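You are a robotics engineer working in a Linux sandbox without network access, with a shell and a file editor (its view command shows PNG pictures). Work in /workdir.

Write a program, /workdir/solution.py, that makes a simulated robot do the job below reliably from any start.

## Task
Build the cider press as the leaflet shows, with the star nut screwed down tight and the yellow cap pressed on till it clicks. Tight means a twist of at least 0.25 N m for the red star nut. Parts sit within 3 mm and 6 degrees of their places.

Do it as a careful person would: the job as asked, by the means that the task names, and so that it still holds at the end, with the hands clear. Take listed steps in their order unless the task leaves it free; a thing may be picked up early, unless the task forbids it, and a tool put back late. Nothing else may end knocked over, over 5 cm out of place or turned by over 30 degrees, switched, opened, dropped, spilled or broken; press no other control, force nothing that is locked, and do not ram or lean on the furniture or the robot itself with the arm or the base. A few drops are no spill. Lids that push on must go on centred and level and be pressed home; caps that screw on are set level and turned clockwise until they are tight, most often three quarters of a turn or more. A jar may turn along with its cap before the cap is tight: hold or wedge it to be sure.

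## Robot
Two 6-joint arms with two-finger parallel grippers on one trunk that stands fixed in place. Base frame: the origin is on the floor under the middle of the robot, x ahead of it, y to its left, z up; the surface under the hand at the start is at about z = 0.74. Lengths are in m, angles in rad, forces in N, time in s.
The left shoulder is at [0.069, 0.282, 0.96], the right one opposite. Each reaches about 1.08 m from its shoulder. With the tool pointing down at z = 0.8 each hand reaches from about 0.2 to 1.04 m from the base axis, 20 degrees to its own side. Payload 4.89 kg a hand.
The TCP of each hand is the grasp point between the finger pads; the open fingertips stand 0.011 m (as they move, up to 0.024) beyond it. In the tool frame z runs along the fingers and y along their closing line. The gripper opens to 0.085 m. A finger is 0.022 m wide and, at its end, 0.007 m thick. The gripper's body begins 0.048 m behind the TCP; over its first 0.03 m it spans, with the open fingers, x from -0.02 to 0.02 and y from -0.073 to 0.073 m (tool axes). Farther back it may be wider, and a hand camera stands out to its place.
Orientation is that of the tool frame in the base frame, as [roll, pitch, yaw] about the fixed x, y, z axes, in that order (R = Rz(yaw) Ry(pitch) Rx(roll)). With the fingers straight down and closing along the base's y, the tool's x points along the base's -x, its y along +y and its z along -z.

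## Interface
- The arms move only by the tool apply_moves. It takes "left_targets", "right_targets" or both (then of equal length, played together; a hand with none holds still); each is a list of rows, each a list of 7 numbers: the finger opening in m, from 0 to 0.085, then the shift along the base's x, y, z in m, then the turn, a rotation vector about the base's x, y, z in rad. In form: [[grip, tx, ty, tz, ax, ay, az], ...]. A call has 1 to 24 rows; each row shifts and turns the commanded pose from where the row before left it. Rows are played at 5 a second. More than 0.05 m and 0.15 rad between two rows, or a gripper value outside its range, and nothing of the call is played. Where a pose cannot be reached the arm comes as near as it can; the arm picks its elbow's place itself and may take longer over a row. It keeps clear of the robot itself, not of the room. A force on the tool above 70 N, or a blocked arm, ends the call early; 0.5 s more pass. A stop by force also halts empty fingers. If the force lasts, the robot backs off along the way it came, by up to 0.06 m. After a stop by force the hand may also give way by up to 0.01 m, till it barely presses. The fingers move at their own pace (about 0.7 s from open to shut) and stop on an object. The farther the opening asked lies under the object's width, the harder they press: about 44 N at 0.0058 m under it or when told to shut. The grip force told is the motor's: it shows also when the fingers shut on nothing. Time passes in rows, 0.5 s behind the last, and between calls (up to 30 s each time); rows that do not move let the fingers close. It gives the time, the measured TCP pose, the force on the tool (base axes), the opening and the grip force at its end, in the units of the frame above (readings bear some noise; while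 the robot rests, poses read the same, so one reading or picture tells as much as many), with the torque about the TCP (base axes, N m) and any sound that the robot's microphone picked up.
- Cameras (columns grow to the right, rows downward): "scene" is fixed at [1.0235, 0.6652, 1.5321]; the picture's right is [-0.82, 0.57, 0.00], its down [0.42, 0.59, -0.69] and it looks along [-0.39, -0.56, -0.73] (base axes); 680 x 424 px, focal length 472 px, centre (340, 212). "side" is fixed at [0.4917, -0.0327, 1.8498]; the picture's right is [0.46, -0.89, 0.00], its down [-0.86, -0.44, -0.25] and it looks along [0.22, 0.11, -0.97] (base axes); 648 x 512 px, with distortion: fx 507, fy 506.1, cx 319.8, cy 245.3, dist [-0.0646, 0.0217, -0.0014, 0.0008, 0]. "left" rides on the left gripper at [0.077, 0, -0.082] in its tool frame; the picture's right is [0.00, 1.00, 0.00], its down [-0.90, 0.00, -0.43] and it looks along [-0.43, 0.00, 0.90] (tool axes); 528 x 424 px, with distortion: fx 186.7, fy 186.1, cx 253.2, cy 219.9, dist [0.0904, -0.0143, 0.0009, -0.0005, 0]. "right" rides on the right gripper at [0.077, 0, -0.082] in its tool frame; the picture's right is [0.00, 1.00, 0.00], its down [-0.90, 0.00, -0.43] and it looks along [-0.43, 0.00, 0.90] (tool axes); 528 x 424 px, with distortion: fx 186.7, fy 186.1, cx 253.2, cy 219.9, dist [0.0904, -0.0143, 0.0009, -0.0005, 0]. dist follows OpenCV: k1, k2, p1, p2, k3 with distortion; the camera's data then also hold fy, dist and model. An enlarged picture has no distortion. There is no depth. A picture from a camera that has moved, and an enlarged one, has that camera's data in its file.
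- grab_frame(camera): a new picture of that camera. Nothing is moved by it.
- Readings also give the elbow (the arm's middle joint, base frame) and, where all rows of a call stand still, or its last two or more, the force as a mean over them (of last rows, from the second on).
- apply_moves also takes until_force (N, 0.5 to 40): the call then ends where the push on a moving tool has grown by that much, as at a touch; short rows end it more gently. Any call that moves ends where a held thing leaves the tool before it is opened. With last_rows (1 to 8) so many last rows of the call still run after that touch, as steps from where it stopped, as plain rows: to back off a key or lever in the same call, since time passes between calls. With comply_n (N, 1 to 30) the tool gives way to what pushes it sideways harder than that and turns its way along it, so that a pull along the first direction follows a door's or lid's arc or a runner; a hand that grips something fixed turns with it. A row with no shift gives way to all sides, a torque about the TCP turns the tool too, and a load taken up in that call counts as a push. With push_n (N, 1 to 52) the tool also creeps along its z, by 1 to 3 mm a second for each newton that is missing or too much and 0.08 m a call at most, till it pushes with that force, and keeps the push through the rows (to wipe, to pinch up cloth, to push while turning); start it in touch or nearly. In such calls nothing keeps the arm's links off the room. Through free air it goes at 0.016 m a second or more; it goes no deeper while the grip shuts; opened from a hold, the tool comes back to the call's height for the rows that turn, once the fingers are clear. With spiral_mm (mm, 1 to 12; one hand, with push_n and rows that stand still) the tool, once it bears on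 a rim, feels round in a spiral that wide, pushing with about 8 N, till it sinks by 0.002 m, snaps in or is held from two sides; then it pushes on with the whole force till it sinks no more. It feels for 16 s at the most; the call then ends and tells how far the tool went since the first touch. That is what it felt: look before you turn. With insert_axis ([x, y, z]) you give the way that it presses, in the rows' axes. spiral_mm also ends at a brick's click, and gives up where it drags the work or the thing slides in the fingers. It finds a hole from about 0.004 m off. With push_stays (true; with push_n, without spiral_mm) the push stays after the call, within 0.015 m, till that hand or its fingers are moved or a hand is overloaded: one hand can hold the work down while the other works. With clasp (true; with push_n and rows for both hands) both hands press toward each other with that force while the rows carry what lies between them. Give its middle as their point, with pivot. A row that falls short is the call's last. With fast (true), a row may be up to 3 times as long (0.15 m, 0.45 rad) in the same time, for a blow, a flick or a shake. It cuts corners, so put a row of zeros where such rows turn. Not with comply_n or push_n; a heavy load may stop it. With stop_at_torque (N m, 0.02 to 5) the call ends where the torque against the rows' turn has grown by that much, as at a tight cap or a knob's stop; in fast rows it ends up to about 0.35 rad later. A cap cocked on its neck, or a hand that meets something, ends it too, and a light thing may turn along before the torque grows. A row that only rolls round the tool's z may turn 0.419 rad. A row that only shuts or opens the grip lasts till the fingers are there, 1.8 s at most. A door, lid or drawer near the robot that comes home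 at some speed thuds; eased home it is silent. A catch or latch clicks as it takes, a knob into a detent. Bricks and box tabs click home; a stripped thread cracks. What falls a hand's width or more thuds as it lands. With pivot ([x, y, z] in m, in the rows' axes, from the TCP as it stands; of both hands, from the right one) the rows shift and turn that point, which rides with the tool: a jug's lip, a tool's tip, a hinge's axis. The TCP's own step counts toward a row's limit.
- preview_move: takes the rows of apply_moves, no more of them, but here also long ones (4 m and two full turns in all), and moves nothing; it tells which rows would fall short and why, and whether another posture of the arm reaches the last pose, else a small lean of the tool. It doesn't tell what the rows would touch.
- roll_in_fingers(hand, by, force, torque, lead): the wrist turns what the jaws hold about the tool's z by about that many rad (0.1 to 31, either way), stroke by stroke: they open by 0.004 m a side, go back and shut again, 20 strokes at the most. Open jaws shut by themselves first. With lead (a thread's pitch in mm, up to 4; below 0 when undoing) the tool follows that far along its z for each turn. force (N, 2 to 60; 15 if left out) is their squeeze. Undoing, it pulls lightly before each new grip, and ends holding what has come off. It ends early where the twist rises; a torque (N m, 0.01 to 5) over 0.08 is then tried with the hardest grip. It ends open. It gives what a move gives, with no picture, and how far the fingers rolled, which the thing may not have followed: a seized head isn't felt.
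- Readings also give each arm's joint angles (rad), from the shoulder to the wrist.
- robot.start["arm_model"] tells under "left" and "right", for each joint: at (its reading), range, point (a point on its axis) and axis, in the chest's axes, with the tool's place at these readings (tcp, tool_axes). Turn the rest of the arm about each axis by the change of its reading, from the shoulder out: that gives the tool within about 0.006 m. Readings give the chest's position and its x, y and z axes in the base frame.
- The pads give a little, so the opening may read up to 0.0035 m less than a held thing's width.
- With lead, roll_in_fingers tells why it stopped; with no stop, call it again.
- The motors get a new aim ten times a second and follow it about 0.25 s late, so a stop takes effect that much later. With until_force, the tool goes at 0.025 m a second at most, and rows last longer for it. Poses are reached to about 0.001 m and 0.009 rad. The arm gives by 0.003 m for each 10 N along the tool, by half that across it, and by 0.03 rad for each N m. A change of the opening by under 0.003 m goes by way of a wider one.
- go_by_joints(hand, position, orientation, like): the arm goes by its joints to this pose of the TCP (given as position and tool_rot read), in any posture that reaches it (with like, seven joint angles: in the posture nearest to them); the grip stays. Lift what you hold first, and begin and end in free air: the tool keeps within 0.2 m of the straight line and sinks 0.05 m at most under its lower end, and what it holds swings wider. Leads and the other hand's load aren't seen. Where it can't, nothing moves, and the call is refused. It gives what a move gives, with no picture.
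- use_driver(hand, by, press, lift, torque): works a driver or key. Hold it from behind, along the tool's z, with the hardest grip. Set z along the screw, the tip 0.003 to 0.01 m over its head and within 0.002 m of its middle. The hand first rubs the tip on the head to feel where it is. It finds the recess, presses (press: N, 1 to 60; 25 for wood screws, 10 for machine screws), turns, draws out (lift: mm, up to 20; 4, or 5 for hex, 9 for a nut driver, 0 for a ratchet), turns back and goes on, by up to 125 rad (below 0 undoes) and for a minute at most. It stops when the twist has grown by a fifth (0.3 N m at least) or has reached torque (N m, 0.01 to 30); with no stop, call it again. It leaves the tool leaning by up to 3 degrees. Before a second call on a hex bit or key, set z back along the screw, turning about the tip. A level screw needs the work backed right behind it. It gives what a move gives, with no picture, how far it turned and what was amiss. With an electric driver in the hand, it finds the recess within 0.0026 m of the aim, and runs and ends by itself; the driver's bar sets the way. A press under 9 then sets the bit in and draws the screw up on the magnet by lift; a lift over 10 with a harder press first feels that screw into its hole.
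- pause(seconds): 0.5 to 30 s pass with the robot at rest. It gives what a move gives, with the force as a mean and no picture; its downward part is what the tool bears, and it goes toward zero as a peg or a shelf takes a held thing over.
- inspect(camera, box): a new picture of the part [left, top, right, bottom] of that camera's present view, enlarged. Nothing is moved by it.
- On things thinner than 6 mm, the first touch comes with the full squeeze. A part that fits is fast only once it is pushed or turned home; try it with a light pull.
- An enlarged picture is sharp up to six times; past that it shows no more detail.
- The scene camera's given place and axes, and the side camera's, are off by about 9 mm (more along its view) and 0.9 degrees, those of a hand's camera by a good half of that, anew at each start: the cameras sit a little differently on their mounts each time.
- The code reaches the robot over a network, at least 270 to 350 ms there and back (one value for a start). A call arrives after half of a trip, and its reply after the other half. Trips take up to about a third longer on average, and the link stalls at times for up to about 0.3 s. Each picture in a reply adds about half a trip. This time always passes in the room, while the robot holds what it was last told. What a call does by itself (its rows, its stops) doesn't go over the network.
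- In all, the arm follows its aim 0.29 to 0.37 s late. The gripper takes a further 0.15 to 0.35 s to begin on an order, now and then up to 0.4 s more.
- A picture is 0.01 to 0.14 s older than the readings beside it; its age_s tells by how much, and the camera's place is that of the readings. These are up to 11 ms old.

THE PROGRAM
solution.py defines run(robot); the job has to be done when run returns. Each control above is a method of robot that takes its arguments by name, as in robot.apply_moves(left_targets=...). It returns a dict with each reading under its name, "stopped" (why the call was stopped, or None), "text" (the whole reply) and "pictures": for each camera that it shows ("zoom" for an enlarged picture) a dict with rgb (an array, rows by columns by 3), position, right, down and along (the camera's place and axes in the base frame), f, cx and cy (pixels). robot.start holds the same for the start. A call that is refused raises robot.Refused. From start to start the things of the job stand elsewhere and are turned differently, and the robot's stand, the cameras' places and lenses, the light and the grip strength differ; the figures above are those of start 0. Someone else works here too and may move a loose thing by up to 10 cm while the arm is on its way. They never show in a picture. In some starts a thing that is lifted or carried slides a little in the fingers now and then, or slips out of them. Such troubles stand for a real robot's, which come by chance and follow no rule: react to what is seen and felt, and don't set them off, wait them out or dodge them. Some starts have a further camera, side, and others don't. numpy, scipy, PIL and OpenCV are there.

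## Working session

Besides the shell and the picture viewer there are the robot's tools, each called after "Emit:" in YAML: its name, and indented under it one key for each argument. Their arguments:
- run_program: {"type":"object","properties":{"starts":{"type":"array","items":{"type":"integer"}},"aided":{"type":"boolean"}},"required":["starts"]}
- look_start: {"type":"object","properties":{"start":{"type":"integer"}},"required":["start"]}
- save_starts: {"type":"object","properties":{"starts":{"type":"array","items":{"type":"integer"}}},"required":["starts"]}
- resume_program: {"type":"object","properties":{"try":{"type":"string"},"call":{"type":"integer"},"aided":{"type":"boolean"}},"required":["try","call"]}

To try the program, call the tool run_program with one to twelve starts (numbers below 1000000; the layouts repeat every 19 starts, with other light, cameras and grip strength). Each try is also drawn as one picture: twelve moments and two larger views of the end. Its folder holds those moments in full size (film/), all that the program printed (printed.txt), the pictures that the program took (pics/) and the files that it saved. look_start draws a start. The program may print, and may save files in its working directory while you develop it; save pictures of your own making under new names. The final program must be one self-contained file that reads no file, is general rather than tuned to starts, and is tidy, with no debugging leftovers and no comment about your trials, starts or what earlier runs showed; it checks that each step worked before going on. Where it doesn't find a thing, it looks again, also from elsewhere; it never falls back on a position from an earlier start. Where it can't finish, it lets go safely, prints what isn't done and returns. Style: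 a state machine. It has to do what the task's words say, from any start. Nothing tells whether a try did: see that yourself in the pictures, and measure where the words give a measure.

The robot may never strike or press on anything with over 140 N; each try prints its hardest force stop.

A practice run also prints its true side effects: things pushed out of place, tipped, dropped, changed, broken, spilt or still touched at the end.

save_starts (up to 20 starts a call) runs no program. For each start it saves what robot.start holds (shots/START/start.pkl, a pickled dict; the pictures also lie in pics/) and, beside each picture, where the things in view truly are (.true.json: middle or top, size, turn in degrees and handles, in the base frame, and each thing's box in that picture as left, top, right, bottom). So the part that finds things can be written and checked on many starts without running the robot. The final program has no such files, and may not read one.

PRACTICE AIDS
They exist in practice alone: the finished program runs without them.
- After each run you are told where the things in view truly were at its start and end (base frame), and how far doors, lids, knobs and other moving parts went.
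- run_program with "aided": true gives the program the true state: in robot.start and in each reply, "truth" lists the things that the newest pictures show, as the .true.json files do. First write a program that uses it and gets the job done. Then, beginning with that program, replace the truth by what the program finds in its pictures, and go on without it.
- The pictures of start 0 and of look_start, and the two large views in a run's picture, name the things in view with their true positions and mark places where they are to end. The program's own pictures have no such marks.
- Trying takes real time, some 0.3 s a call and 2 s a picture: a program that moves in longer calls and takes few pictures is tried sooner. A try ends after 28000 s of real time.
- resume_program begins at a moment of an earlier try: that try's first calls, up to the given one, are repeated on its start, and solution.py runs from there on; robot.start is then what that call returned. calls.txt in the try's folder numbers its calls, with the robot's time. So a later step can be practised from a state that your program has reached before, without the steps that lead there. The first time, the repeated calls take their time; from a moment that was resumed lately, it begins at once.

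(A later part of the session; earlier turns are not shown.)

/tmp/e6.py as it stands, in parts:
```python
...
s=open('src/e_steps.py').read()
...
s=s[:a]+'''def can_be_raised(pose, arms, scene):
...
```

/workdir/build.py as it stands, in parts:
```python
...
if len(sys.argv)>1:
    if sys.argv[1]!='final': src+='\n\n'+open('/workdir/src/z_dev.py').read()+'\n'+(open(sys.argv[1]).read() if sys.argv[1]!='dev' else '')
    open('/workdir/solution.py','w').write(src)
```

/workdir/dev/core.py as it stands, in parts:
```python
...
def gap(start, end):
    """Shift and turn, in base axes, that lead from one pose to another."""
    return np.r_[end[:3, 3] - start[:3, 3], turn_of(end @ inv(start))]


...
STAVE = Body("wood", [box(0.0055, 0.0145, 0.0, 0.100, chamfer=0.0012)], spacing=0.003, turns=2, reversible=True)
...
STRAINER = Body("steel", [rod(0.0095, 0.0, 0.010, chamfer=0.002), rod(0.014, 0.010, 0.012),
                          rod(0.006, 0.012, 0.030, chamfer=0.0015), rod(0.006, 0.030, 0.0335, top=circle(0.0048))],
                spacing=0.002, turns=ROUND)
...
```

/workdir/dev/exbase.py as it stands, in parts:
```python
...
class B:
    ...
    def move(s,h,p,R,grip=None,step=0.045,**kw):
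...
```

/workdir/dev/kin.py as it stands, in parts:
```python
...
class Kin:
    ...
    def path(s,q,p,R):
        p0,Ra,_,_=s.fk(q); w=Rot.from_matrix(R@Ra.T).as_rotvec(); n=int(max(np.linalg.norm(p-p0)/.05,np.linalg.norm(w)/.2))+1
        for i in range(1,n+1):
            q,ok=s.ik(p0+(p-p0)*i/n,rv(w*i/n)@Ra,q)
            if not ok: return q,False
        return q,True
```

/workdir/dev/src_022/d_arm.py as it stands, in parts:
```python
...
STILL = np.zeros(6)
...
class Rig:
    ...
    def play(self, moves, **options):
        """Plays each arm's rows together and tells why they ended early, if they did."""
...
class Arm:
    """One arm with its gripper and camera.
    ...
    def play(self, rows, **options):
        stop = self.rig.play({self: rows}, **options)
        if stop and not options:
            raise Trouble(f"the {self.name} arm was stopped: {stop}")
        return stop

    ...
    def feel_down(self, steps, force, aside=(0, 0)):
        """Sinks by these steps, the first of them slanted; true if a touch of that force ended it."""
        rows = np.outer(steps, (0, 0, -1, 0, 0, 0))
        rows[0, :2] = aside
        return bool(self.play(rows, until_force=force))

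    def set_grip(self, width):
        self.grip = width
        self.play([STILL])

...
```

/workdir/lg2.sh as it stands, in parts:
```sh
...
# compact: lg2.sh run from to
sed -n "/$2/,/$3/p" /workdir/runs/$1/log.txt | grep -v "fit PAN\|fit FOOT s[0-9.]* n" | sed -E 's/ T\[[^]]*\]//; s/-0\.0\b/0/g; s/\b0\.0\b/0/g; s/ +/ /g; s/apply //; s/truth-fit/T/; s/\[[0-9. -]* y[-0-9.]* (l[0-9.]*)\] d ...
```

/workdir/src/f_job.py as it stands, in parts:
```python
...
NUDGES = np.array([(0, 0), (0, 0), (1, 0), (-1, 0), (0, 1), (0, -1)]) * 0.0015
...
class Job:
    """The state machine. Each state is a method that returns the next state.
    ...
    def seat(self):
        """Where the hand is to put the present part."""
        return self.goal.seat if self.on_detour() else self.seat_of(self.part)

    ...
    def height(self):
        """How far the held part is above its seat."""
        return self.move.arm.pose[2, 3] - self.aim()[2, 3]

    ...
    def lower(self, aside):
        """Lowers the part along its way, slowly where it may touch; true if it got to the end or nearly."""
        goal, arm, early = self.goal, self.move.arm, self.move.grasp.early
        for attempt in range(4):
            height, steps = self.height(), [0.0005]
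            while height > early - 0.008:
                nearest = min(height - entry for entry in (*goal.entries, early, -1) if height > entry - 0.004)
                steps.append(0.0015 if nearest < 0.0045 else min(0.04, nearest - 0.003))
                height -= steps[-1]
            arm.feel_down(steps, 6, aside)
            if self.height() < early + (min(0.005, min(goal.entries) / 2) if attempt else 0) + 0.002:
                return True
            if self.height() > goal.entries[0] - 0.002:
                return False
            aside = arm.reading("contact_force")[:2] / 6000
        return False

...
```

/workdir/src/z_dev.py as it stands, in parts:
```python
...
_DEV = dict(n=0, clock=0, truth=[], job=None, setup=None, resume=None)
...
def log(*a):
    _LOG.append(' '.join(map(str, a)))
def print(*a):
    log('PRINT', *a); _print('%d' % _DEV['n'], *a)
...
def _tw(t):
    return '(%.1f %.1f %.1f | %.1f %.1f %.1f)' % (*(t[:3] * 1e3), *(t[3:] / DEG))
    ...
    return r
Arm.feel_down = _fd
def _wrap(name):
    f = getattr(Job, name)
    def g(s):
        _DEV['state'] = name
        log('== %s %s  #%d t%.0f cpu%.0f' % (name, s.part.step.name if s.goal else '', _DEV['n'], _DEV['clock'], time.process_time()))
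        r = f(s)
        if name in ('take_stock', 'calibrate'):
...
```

```bash
cd /workdir && for r in 2006 2013; do sed -n '/== place strainer/,/misplacement strainer/p' runs/023_start$r/log.txt | head -42 | sed -E 's/ T\[[^]]*\]//; s/-0\.0\b/0/g; s/\b0\.0\b/0/g; s/ +/ /g; s/apply //; s/\{.until_force.: ([0-9]+)\}/uf\1/; s/ t[0-9]+ / /' | cut -c1-135; echo; done
```

```text
== place strainer #38 cpu19
 #39 r n24 g0 sum(-107.4 504.2 36.8 | 0.3 0.2 49.6) -> [505.5 114.7 853.4] y-150.4 w11.7 gf34 F[-0.6 0.7 -0.1] 
 #40 fit STRAINER s0.76 p0.72 n73 [504.9 114.5 806.9 y29.6 l0.7] d(-0.1 0 -0.2 | 0 0.4 0) 
 #40 fit PAN s0.74 n242 [610.4 114.8 740.4 y-90.4 l0.1] d(0.7 -0.3 0.4 | 0 0 -0.1) 
 #41 r n2 g0 sum(1.3 0.9 -8.3 | 0.3 -0.6 0) -> [507.2 115. 845.1] y-150.4 w11.7 gf34 F[-0.1 0. -0.2] 
 #42 r n19 g0 sum(-0.3 0.5 -68.5 | 0 0 0) uf6 -> [507.4 116.6 830.1] y-150.4 w11.7 gf34 F[ 0.9 -0.5 0. ] row 13 : FORCE 
 height 8.5 off (0.3 1.1 8.5 | 0.1 0.4 0)
 #43 r n10 g0 sum(0.2 -0.1 -53.5 | 0 0 0) uf6 -> [507.5 116.7 830.2] y-150.4 w11.7 gf34 F[-1.1 -1.9 0.8] row 4 : FORCE 
 height 8.6 off (0.4 1.2 8.6 | 0.1 0.4 0)
 #44 r n10 g0 sum(-0.2 -0.3 -53.6 | 0 0 0) uf6 -> [507.4 117. 830.3] y-150.4 w11.7 gf34 F[-0.5 -0.7 0. ] row 4 : FORCE 
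 height 8.7 off (0.5 1.4 8.7 | 0 0.2 0)
 #45 r n10 g0 sum(-0.1 -0.1 -53.7 | 0 0 0) uf6 -> [507.3 116.4 829.7] y-150.5 w11.7 gf34 F[-0.5 -1.5 -1. ] row 5 : FORCE 
 height 8.1 off (0.3 0.8 8.1 | -0.1 0.2 -0.1)
 #46 r n3 g0 sum(-0.5 -0.8 18.4 | 0.1 -0.2 0.1) -> [506.7 115.6 848.2] y-150.5 w11.7 gf34 F[-0.9 0.8 -0.5] 
 #47 fit STRAINER s0.73 p0.69 n74 [506.4 115.8 801.8 y29.5 l0.6] d(0 0 -0.1 | 0 0.5 0) 
 #47 fit PAN s0.75 n234 [610.5 114.7 740.1 y-90.5 l0.1] d(0.1 -0.1 -0.3 | 0 0 -0.1) 
 #48 r n2 g0 sum(0 0.1 -3.5 | -0.2 -0.5 0) -> [506.4 115.6 844.7] y-150.4 w11.7 gf34 F[ 0.6 0.3 -0.3] 
 #49 r n19 g0 sum(0.3 0.1 -68.5 | 0 0 0) uf6 -> [506.3 115.9 829. ] y-150.4 w11.7 gf35 F[-0.7 -1.4 -0.6] row 13 : FORCE 
 height 7.8 off (-0.3 -0.1 7.8 | -0.4 -0.2 0.1)
 #50 r n10 g0 sum(-0.1 -0.2 -52.8 | 0 0 0) uf6 -> [506.4 115.7 828.7] y-150.4 w11.7 gf34 F[0.5 0.6 0. ] row 5 : FORCE 
 height 7.5 off (-0.1 -0.2 7.5 | -0.3 -0.3 0.1)
 #51 r n10 g0 sum(0.1 0.1 -52.5 | 0 0 0) uf6 -> [506.7 115.9 821.9] y-150.4 w11.7 gf34 F[-0.1 -0.1 0.7] row 10 : FORCE 
 height 0.7 off (0.3 0.1 0.7 | -0.2 -0.3 0.1)
== release strainer #51 cpu20
 #52 r n1 g26 sum(0 0 0 | 0 0 0) -> [506.6 115.9 821.9] y-150.4 w25.5 gf0 F[-0.2 0. -0.1] 
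 #53 r n5 g26 sum(0 0 50.0 | 0 0 0) -> [505.8 116.5 872.4] y-150.4 w25.5 gf0 F[ 0.5 -0.2 0. ] 
== check strainer #53 cpu20
 #54 fit PAN s0.59 n351 [610.3 114.5 739.9 y-90.5 l0.1] d(-0.2 -0.2 -0.2 | -0.1 0 0.1) 
 #54 fit STRAINER s0.96 n48 [507.2 115.9 773.6 y-90.5 l0.5] d(0.5 0.2 -1.2 | -0.1 0.4 0) 
 misplacement strainer [0.81 1.08 0.4 ]

== place strainer #38 cpu19
 #39 r n14 g0 sum(98.2 221.0 36.1 | -0.1 0.1 9.9) -> [554.7 64.2 852.7] y-150.2 w11.7 gf25 F[0.4 0.2 0. ] 
 #40 fit STRAINER s0.74 p0.72 n79 [554.5 64.5 805.8 y29.8 l0.6] d(-0.1 0.2 -0.2 | -0.1 0.5 0) 
 #40 fit PAN s0.71 n281 [660.1 65.0 741.1 y-90.3 l0.1] d(0.5 0 0.3 | -0.1 -0.1 -0.2) 
 #41 r n2 g0 sum(1.5 1.0 -6.6 | 0.1 -0.5 -0.1) -> [557. 64.1 846.3] y-150.2 w11.7 gf26 F[-0.2 0.5 -0.6] 
 #42 r n19 g0 sum(-0.7 0.9 -68.7 | 0 0 0) uf6 -> [558. 67.7 832.7] y-150.2 w11.7 gf25 F[ 0.6 -0.2 0.1] row 13 : FORCE 
 height 10.1 off (1.8 2.2 10.1 | -0.4 0.1 0.1)
 #43 r n11 g0 sum(0.1 0 -55.1 | 0 0 0) uf6 -> [557.7 67.2 832.6] y-150.2 w11.7 gf24 F[ 0.4 -0.5 1.3] row 4 : FORCE 
 height 10.0 off (1.5 1.7 10.0 | -0.3 0.1 0.1)
 #44 r n11 g0 sum(0.1 -0.1 -55.0 | 0 0 0) uf6 -> [557.7 67.2 832.6] y-150.2 w11.7 gf25 F[-0.5 -0.8 1.1] row 4 : FORCE 
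 height 10.0 off (1.5 1.7 10.0 | -0.3 0.1 0.1)
 #45 r n11 g0 sum(-0.1 -0.1 -55.0 | 0 0 0) uf6 -> [555.7 65.5 829.9] y-150.2 w11.7 gf25 F[-0.6 -1.3 -0.9] row 5 : FORCE 
 height 7.3 off (-0.5 -0.1 7.3 | -0.4 0.2 0.1)
 #46 r n3 g0 sum(0.5 -0.3 19.2 | 0.4 -0.2 -0.1) -> [556.5 66.5 849.4] y-150.2 w11.7 gf24 F[ 0.2 -0.3 -0.7] 
 #47 fit STRAINER s0.75 p0.73 n80 [556.7 66.9 802.6 y29.8 l0.5] d(-0.1 0 -0.1 | -0.1 0.5 0) 
 #47 fit PAN s0.71 n284 [660.1 65.2 741.2 y-90.2 l0.1] d(0 0.2 0.1 | 0 0 0.1) 
 #48 r n2 g0 sum(-0.7 -1.3 -3.4 | 0.1 -0.4 -0.1) -> [556.6 65. 846. ] y-150.2 w11.7 gf25 F[ 0.1 0. -0.4] 
 #49 r n19 g0 sum(-0.6 0.1 -68.5 | 0 0 0) uf6 -> [555.8 67.1 832.5] y-150.2 w11.7 gf24 F[-0.6 -0.6 0.4] row 12 : FORCE 
 height 10.0 off (-0.1 2.1 10.0 | 0.2 0.1 0)
 #50 r n11 g0 sum(-0.1 -0.1 -55.0 | 0 0 0) uf6 -> [555.7 65.6 830.4] y-150.2 w11.7 gf25 F[-0.5 -1.7 0.9] row 5 : FORCE 
 height 7.9 off (-0.2 0.6 7.9 | 0.2 0.1 0)
 #51 r n10 g0 sum(-0.1 -0.3 -52.9 | 0 0 0) uf6 -> [555.9 65.1 830. ] y-150.2 w11.7 gf25 F[-0.6 -1. 0.7] row 5 : FORCE 
 height 7.5 off (0 0.1 7.5 | 0.2 0.1 0)
 #52 r n9 g0 sum(-0.1 -0.2 -52.5 | 0 0 0) uf6 -> [555.1 65.1 822.8] y-150.2 w11.7 gf25 F[-0.2 0.4 1.4] row 8 : FORCE 
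 height 0.3 off (-0.8 0.1 0.3 | 0.2 0.1 0)
== release strainer #52 cpu20
 #53 r n1 g26 sum(0 0 0 | 0 0 0) -> [555.1 65.1 822.7] y-150.2 w25.7 gf0 F[-0.2 -0.2 0.3] 
 #54 r n5 g26 sum(0 0 50.0 | 0 0 0) -> [556.3 65.7 872.2] y-150.2 w25.5 gf0 F[0.7 0.3 0.5] 
== check strainer #54 cpu20
 #55 fit PAN s0.61 n357 [660.2 65.0 740.8 y-90.3 l0.1] d(0 -0.3 -0.4 | 0 0 0) 
 #55 fit STRAINER s0.98 n48 [556.6 65.9 774.2 y-90.2 l0.5] d(0.2 0.2 -1.6 | -0.2 0.3 0) 
 misplacement strainer [0.43 1.3 0.4 ]
```

```bash
cd /workdir; grep -l "spiral" dev/*.py runs/*/solution.py 2>/dev/null | head -40 | tr '\n' ' '; echo; grep -h "spiral\|comply" runs/*/solution.py | sed 's/^ *//' | sort | uniq -c | sort -rn | head; ls dev/x*.py; ls runs | head -30 | tr '\n' ' '; ls *.md dev/*.md dev/*.txt 2>/dev/null
```

```text
dev/core.py dev/final_022.py runs/007_start24/solution.py runs/008_start20/solution.py runs/008_start32/solution.py runs/008_start38/solution.py runs/008_start54/solution.py runs/010_start38/solution.py runs/011_start20/solution.py runs/011_start38/solution.py runs/013_start38/solution.py runs/015_start14/solution.py runs/015_start7/solution.py runs/016_start16/solution.py runs/016_start3/solution.py runs/017_start16/solution.py runs/017_start3/solution.py runs/017_start5/solution.py runs/017_start6/solution.py runs/018_start15/solution.py runs/018_start17/solution.py runs/019_start10/solution.py runs/019_start2/solution.py runs/019_start8/solution.py runs/019_start9/solution.py runs/020_start10/solution.py runs/020_start8/solution.py runs/021_start2/solution.py runs/021_start8/solution.py runs/022_start1011/solution.py runs/022_start1012/solution.py runs/022_start1018/solution.py runs/022_start1019/solution.py runs/023_start1996/solution.py runs/023_start1998/solution.py runs/023_start2002/solution.py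 runs/023_start2006/solution.py runs/023_start2009/solution.py runs/023_start2013/solution.py 
     31 arm.play([STILL] * 5, push_n=20, spiral_mm=3, insert_axis=[0, 0, -1])
      6 arm.play([np.zeros(6)] * 5, push_n=20, spiral_mm=3, insert_axis=[0, 0, -1])
dev/x1.py
dev/x10.py
dev/x2.py
dev/x3.py
dev/x4.py
dev/x5.py
dev/x6.py
dev/x7.py
dev/x8.py
dev/x9.py
002_start13 003_start13 004_start13 005_start19 005_start21 005_start25 005_start27 005_start33 005_start35 006_start0 006_start1 006_start16 006_start4 006_start5 006_start6 007_start24 008_start20 008_start32 008_start38 008_start54 010_start38 011_start20 011_start38 012_start20 013_start38 014_start38 015_start14 015_start7 016_start16 016_start3 
```

```bash
cd /workdir && cp -r src dev/src_023 && cat build.py && python3 - <<'E'
import sys; sys.path.insert(0,'dev'); from ed import sub
sub('f_job.py','''            arm.feel_down(steps, 6, aside)
            if self.height() <''','''            arm.feel_down(steps, 6, aside)
            if goal.body in (STRAINER, STAVE) and attempt < 2 and abs(self.height() - goal.entries[-1]) < 0.004:
                arm.feel_round(9)
            if self.height() <''')
sub('f_job.py','arm.play([STILL] * 5, push_n=20, spiral_mm=3, insert_axis=[0, 0, -1])','arm.feel_round(20)')
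sub('d_arm.py','''    def set_grip(''','''    def feel_round(self, force):
        """Feels round for the hole or the pin on whose rim the load rests, and pushes on with that force."""
        self.play([STILL] * 5, push_n=force, spiral_mm=3, insert_axis=[0, 0, -1])

    def set_grip(''')
sub('z_dev.py','''Arm.feel_down = _fd
''','''Arm.feel_down = _fd
_round = Arm.feel_round
def _fr(s, *a):
    _round(s, *a); j = _DEV['job']
    log('     height %.1f off %s SPIRAL' % (j.height() * 1e3, _tw(gap(j.seat() @ j.move.seated, s.pose @ s.hold))))
Arm.feel_round = _fr
''')
E
cat > dev/x11.py <<'E'
_rng = np.random.default_rng(1)
_place = Job.place
def place(s):
    a = _rng.uniform(0, 6.3); NUDGES[0] = np.array([np.cos(a), np.sin(a)]) * _rng.uniform(0.0015, 0.003)
    log('     NUDGE', NUDGES[0] * 1e3)
    return _place(s)
Job.place = place
_next = Job.next_step
def next_step(s):
    return s.finish if len(s.built) >= 12 else _next(s)
Job.next_step = next_step
E
python3 build.py dev/x11.py
```

```text
import sys,glob
src=''.join(open(f).read() for f in sorted(glob.glob('/workdir/src/[a-y]_*.py')))
open('/workdir/dev/core.py','w').write(src)
if len(sys.argv)>1:
    if sys.argv[1]!='final': src+='\n\n'+open('/workdir/src/z_dev.py').read()+'\n'+(open(sys.argv[1]).read() if sys.argv[1]!='dev' else '')
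    open('/workdir/solution.py','w').write(src)
```

Emit:
run_program:
  starts: [2006,2013]

```text
start 2006: the program ran to its end; ended at 1056 s after 369 calls; force stops 0; side effects: none; picture: runs/024_start2006/film.png
truly, at the start (base frame, m): cider press pan middle [0.598, 0.115, 0.848], turned -90.0 degrees; slotted foot ring middle [0.534, 0.357, 0.748], turned -92.0 degrees; oak stave middle [0.72, 0.426, 0.796], turned -91.0 degrees; oak stave middle [0.719, 0.382, 0.796], turned -91.0 degrees; oak stave middle [0.718, 0.338, 0.796], turned -91.0 degrees; oak stave middle [0.716, 0.294, 0.796], turned -91.0 degrees; oak stave middle [0.715, 0.25, 0.796], turned -91.0 degrees; oak stave middle [0.774, 0.425, 0.796], turned -91.0 degrees; oak stave middle [0.773, 0.381, 0.796], turned -91.0 degrees; oak stave middle [0.772, 0.337, 0.796], turned -91.0 degrees; oak stave middle [0.77, 0.293, 0.796], turned -91.0 degrees; oak stave middle [0.769, 0.249, 0.796], turned -91.0 degrees; top hoop middle [0.63, -0.095, 0.748], turned -20.0 degrees; pressing plate middle [0.66, -0.26, 0.785], turned -90.0 degrees; pressure block middle [0.446, -0.051, 0.751], turned 2.0 degrees; thrust ring middle [0.413, 0.021, 0.745], turned -53.0 degrees
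truly, at the end (base frame, m): cider press pan middle [0.598, 0.115, 0.848], turned -90.0 degrees; slotted foot ring middle [0.61, 0.115, 0.793], turned 162.0 degrees; oak stave middle [0.646, 0.065, 0.835], turned -55.0 degrees; oak stave middle [0.668, 0.096, 0.835], turned -19.0 degrees; oak stave middle [0.669, 0.134, 0.835], turned -163.0 degrees; oak stave middle [0.609, 0.054, 0.835], turned -91.0 degrees; oak stave middle [0.647, 0.165, 0.835], turned -127.0 degrees; oak stave middle [0.61, 0.177, 0.835], turned -90.0 degrees; oak stave middle [0.573, 0.066, 0.835], turned -126.0 degrees; oak stave middle [0.551, 0.096, 0.835], turned -162.0 degrees; oak stave middle [0.574, 0.165, 0.835], turned -54.0 degrees; oak stave middle [0.551, 0.134, 0.835], turned -17.0 degrees; top hoop middle [0.63, -0.095, 0.748], turned -20.0 degrees; pressing plate middle [0.66, -0.26, 0.785], turned -90.0 degrees; pressure block middle [0.446, -0.051, 0.751], turned 2.0 degrees; thrust ring middle [0.413, 0.021, 0.745], turned -53.0 degrees
39 strainer: the right hand lost what it held
90 foot ring: it is not where it was
205 stave: it does not go onto its seat
end t1056 calls 369

start 2013: the program ran to its end; ended at 688 s after 256 calls; force stops 0; side effects: none; picture: runs/024_start2013/film.png
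truly, at the start (base frame, m): cider press pan middle [0.648, 0.065, 0.848], turned -90.0 degrees; slotted foot ring middle [0.538, 0.327, 0.748], turned -167.0 degrees; oak stave middle [0.679, 0.435, 0.796], turned -87.0 degrees; oak stave middle [0.681, 0.391, 0.796], turned -87.0 degrees; oak stave middle [0.684, 0.348, 0.796], turned -87.0 degrees; oak stave middle [0.686, 0.304, 0.796], turned -87.0 degrees; oak stave middle [0.688, 0.26, 0.796], turned -87.0 degrees; oak stave middle [0.733, 0.438, 0.796], turned -87.0 degrees; oak stave middle [0.735, 0.394, 0.796], turned -87.0 degrees; oak stave middle [0.737, 0.351, 0.796], turned -87.0 degrees; oak stave middle [0.74, 0.307, 0.796], turned -87.0 degrees; oak stave middle [0.742, 0.263, 0.796], turned -87.0 degrees; top hoop middle [0.716, -0.15, 0.748], turned -81.0 degrees; pressing plate middle [0.723, -0.391, 0.785], turned 29.0 degrees; pressure block middle [0.516, -0.389, 0.751], turned -173.0 degrees; thrust ring middle [0.504, -0.294, 0.745], turned -82.0 degrees
truly, at the end (base frame, m): cider press pan middle [0.648, 0.065, 0.848], turned -90.0 degrees; slotted foot ring middle [0.66, 0.065, 0.793], turned 125.0 degrees; oak stave middle [0.718, 0.046, 0.835], turned 162.0 degrees; oak stave middle [0.696, 0.015, 0.835], turned -54.0 degrees; oak stave middle [0.718, 0.084, 0.835], turned -163.0 degrees; oak stave middle [0.659, 0.004, 0.835], turned -91.0 degrees; oak stave middle [0.696, 0.114, 0.835], turned -127.0 degrees; oak stave middle [0.623, 0.016, 0.835], turned -127.0 degrees; oak stave middle [0.661, 0.127, 0.835], turned -91.0 degrees; oak stave middle [0.601, 0.047, 0.835], turned -163.0 degrees; oak stave middle [0.624, 0.116, 0.835], turned -55.0 degrees; oak stave middle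 [0.602, 0.085, 0.835], turned 162.0 degrees; top hoop middle [0.716, -0.15, 0.748], turned -81.0 degrees; pressing plate middle [0.723, -0.391, 0.785], turned 29.0 degrees; pressure block middle [0.516, -0.389, 0.751], turned -173.0 degrees; thrust ring middle [0.504, -0.294, 0.745], turned -82.0 degrees
end t688 calls 256
```

```bash
cd /workdir && cat > dev/pl.py <<'E'
import glob,re,sys
for f in sorted(glob.glob(f'runs/{sys.argv[1]}*/log.txt')):
    out=[];cur=None;last='';t0=0;t=0
    for l in open(f):
        m=re.match(r'\s+#\d+ t(\d+)',l)
        if m: t0,t=t,int(m[1])
        if l.startswith('=='):
            if cur and len(cur)>int(sys.argv[2]): out.append(' '.join(cur))
            cur=[l.split('  ')[0][9:]+' '+l.split('  ')[1].split()[0]+(' '+last.split('NUDGE')[1].strip() if 'NUDGE' in last else '')+':'] if l.startswith('== place') else None
        elif cur is not None:
            m=re.match(r'\s+height (\S+) off \((\S+) (\S+)',l)
            if m: cur.append(('S%ds>'%(t-t0) if 'SPIRAL' in l else '')+'%s(%.1f)'%(m[1],(float(m[2])**2+float(m[3])**2)**.5))
        last=l
    print(f.split('/')[1]); print('   '+'\n   '.join(out))
E
python3 dev/pl.py 024 1; grep -h "spiral_mm" runs/024*/log.txt | sed 's/.*T\[[^]]*\]//' | sed -E 's/[0-9.]+/N/g' | sort | uniq -c
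```

```text
024_start2006
   strainer #78 [1.8 2.3]: 11.8(3.0) S7s>1.0(0.4)
   foot ring #124 [-0.82  1.97]: 3.2(2.4)
   stave #140 [ 1.02 -1.85]: 16.1(2.9) S18s>13.6(3.8) 13.6(4.1) S17s>12.4(2.5) 12.3(2.0) 12.2(1.6) 0.7(0.8)
   stave #164 [-1.46 -0.49]: 16.1(2.4) S17s>13.3(1.5) 13.3(2.5) S18s>11.8(3.1) 11.8(3.0) 11.8(3.8) 15.3(0.6) S18s>13.8(0.7) 13.9(1.3) S18s>12.9(2.6) 13.0(2.6) 12.9(2.6) 15.6(1.3) S18s>14.2(1.1) 16.2(0.2) S18s>14.9(0.4) 16.0(1.5) S18s>15.1(0.8) 16.6(0.6) S17s>15.5(2.0)
   stave #220 [ 0.08 -2.31]: 15.7(2.4) S18s>13.0(0.6) 12.5(0.7) S18s>11.1(1.7) 11.1(2.3) 11.1(2.6) 1.7(0.6)
   stave #246 [-1.3   2.35]: 15.9(1.7) S5s>0.1(0.4)
   stave #262 [-0.73  2.06]: 16.1(2.7) S8s>-0.3(1.6)
   stave #278 [1.4  1.57]: 14.5(2.1) S19s>-1.3(1.9)
   stave #294 [0.54 1.81]: 2.9(0.7) 2.8(0.7)
   stave #310 [ 0.03 -1.92]: -0.0(1.5)
   stave #325 [-2.96  0.25]: 15.8(3.2) S8s>-0.9(3.5)
   stave #341 [ 2.52 -0.58]: -0.2(1.4)
   stave #356 [-1.85 -0.51]: 15.9(2.8) S7s>-0.5(1.3)
024_start2013
   strainer #38 [-2.92 -0.24]: 10.5(4.9) S12s>-2.0(1.2)
   foot ring #55 [1.8 2.3]: 1.6(0.7)
   stave #70 [-0.82  1.97]: -0.2(0.4)
   stave #85 [ 1.02 -1.85]: 0.5(1.1)
   stave #100 [-1.46 -0.49]: -0.3(0.9)
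   stave #115 [ 0.08 -2.31]: -0.0(0.6)
   stave #130 [-1.3   2.35]: 16.0(3.3) S18s>12.9(3.0) 12.7(2.5) S18s>10.0(2.2) 9.5(2.4) 9.5(2.1) 0.8(0.9)
   stave #154 [-0.73  2.06]: 16.0(3.5) S18s>13.2(4.0) 12.6(3.7) S17s>9.8(6.4) 9.9(5.5) 10.0(4.9) -0.0(0.6)
   stave #179 [1.4  1.57]: 16.1(3.2) S17s>12.7(1.1) 11.3(1.1) 10.9(1.3) 10.6(0.9) 15.1(0.4) S19s>-0.8(1.7)
   stave #203 [0.54 1.81]: 16.0(3.7) S18s>13.2(2.5) 12.7(1.9) S17s>10.7(4.0) 10.7(3.8) 10.7(4.7) 0.3(0.5)
   stave #227 [ 0.03 -1.92]: -0.3(1.7)
   stave #242 [-2.96  0.25]: 15.6(3.5) S17s>13.2(3.4) 12.8(3.7) S8s>-4.3(2.4)
      8  the left tool went since the first touch: [-N, -N, -N]
      3  the left tool went since the first touch: [-N, -N, -N] row N : it sank and bears again, or is held from two sides 
      3  the left tool went since the first touch: [-N, N, -N]
      1  the left tool went since the first touch: [-N, N, -N] row N : it sank and bears again, or is held from two sides 
      5  the left tool went since the first touch: [N, -N, -N]
      1  the left tool went since the first touch: [N, -N, -N] row N : it sank and bears again, or is held from two sides 
      4  the left tool went since the first touch: [N, N, -N]
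      1  the right tool went since the first touch: [-N, -N, -N]
      1  the right tool went since the first touch: [-N, -N, -N] row N : it sank and bears again, or is held from two sides 
      1  the right tool went since the first touch: [-N, N, -N] row N : it sank and bears again, or is held from two sides 
      1  the right tool went since the first touch: [N, N, -N]
```

```bash
cd /workdir && cp dev/src_023/* src/ && python3 build.py final && cp solution.py dev/final_025.py && awk 'length>120' solution.py | wc -l && python3 -c "import ast;ast.parse(open('solution.py').read())" && wc -l solution.py && grep -c "feel_round" solution.py
```

```text
0
1956 solution.py
0
```

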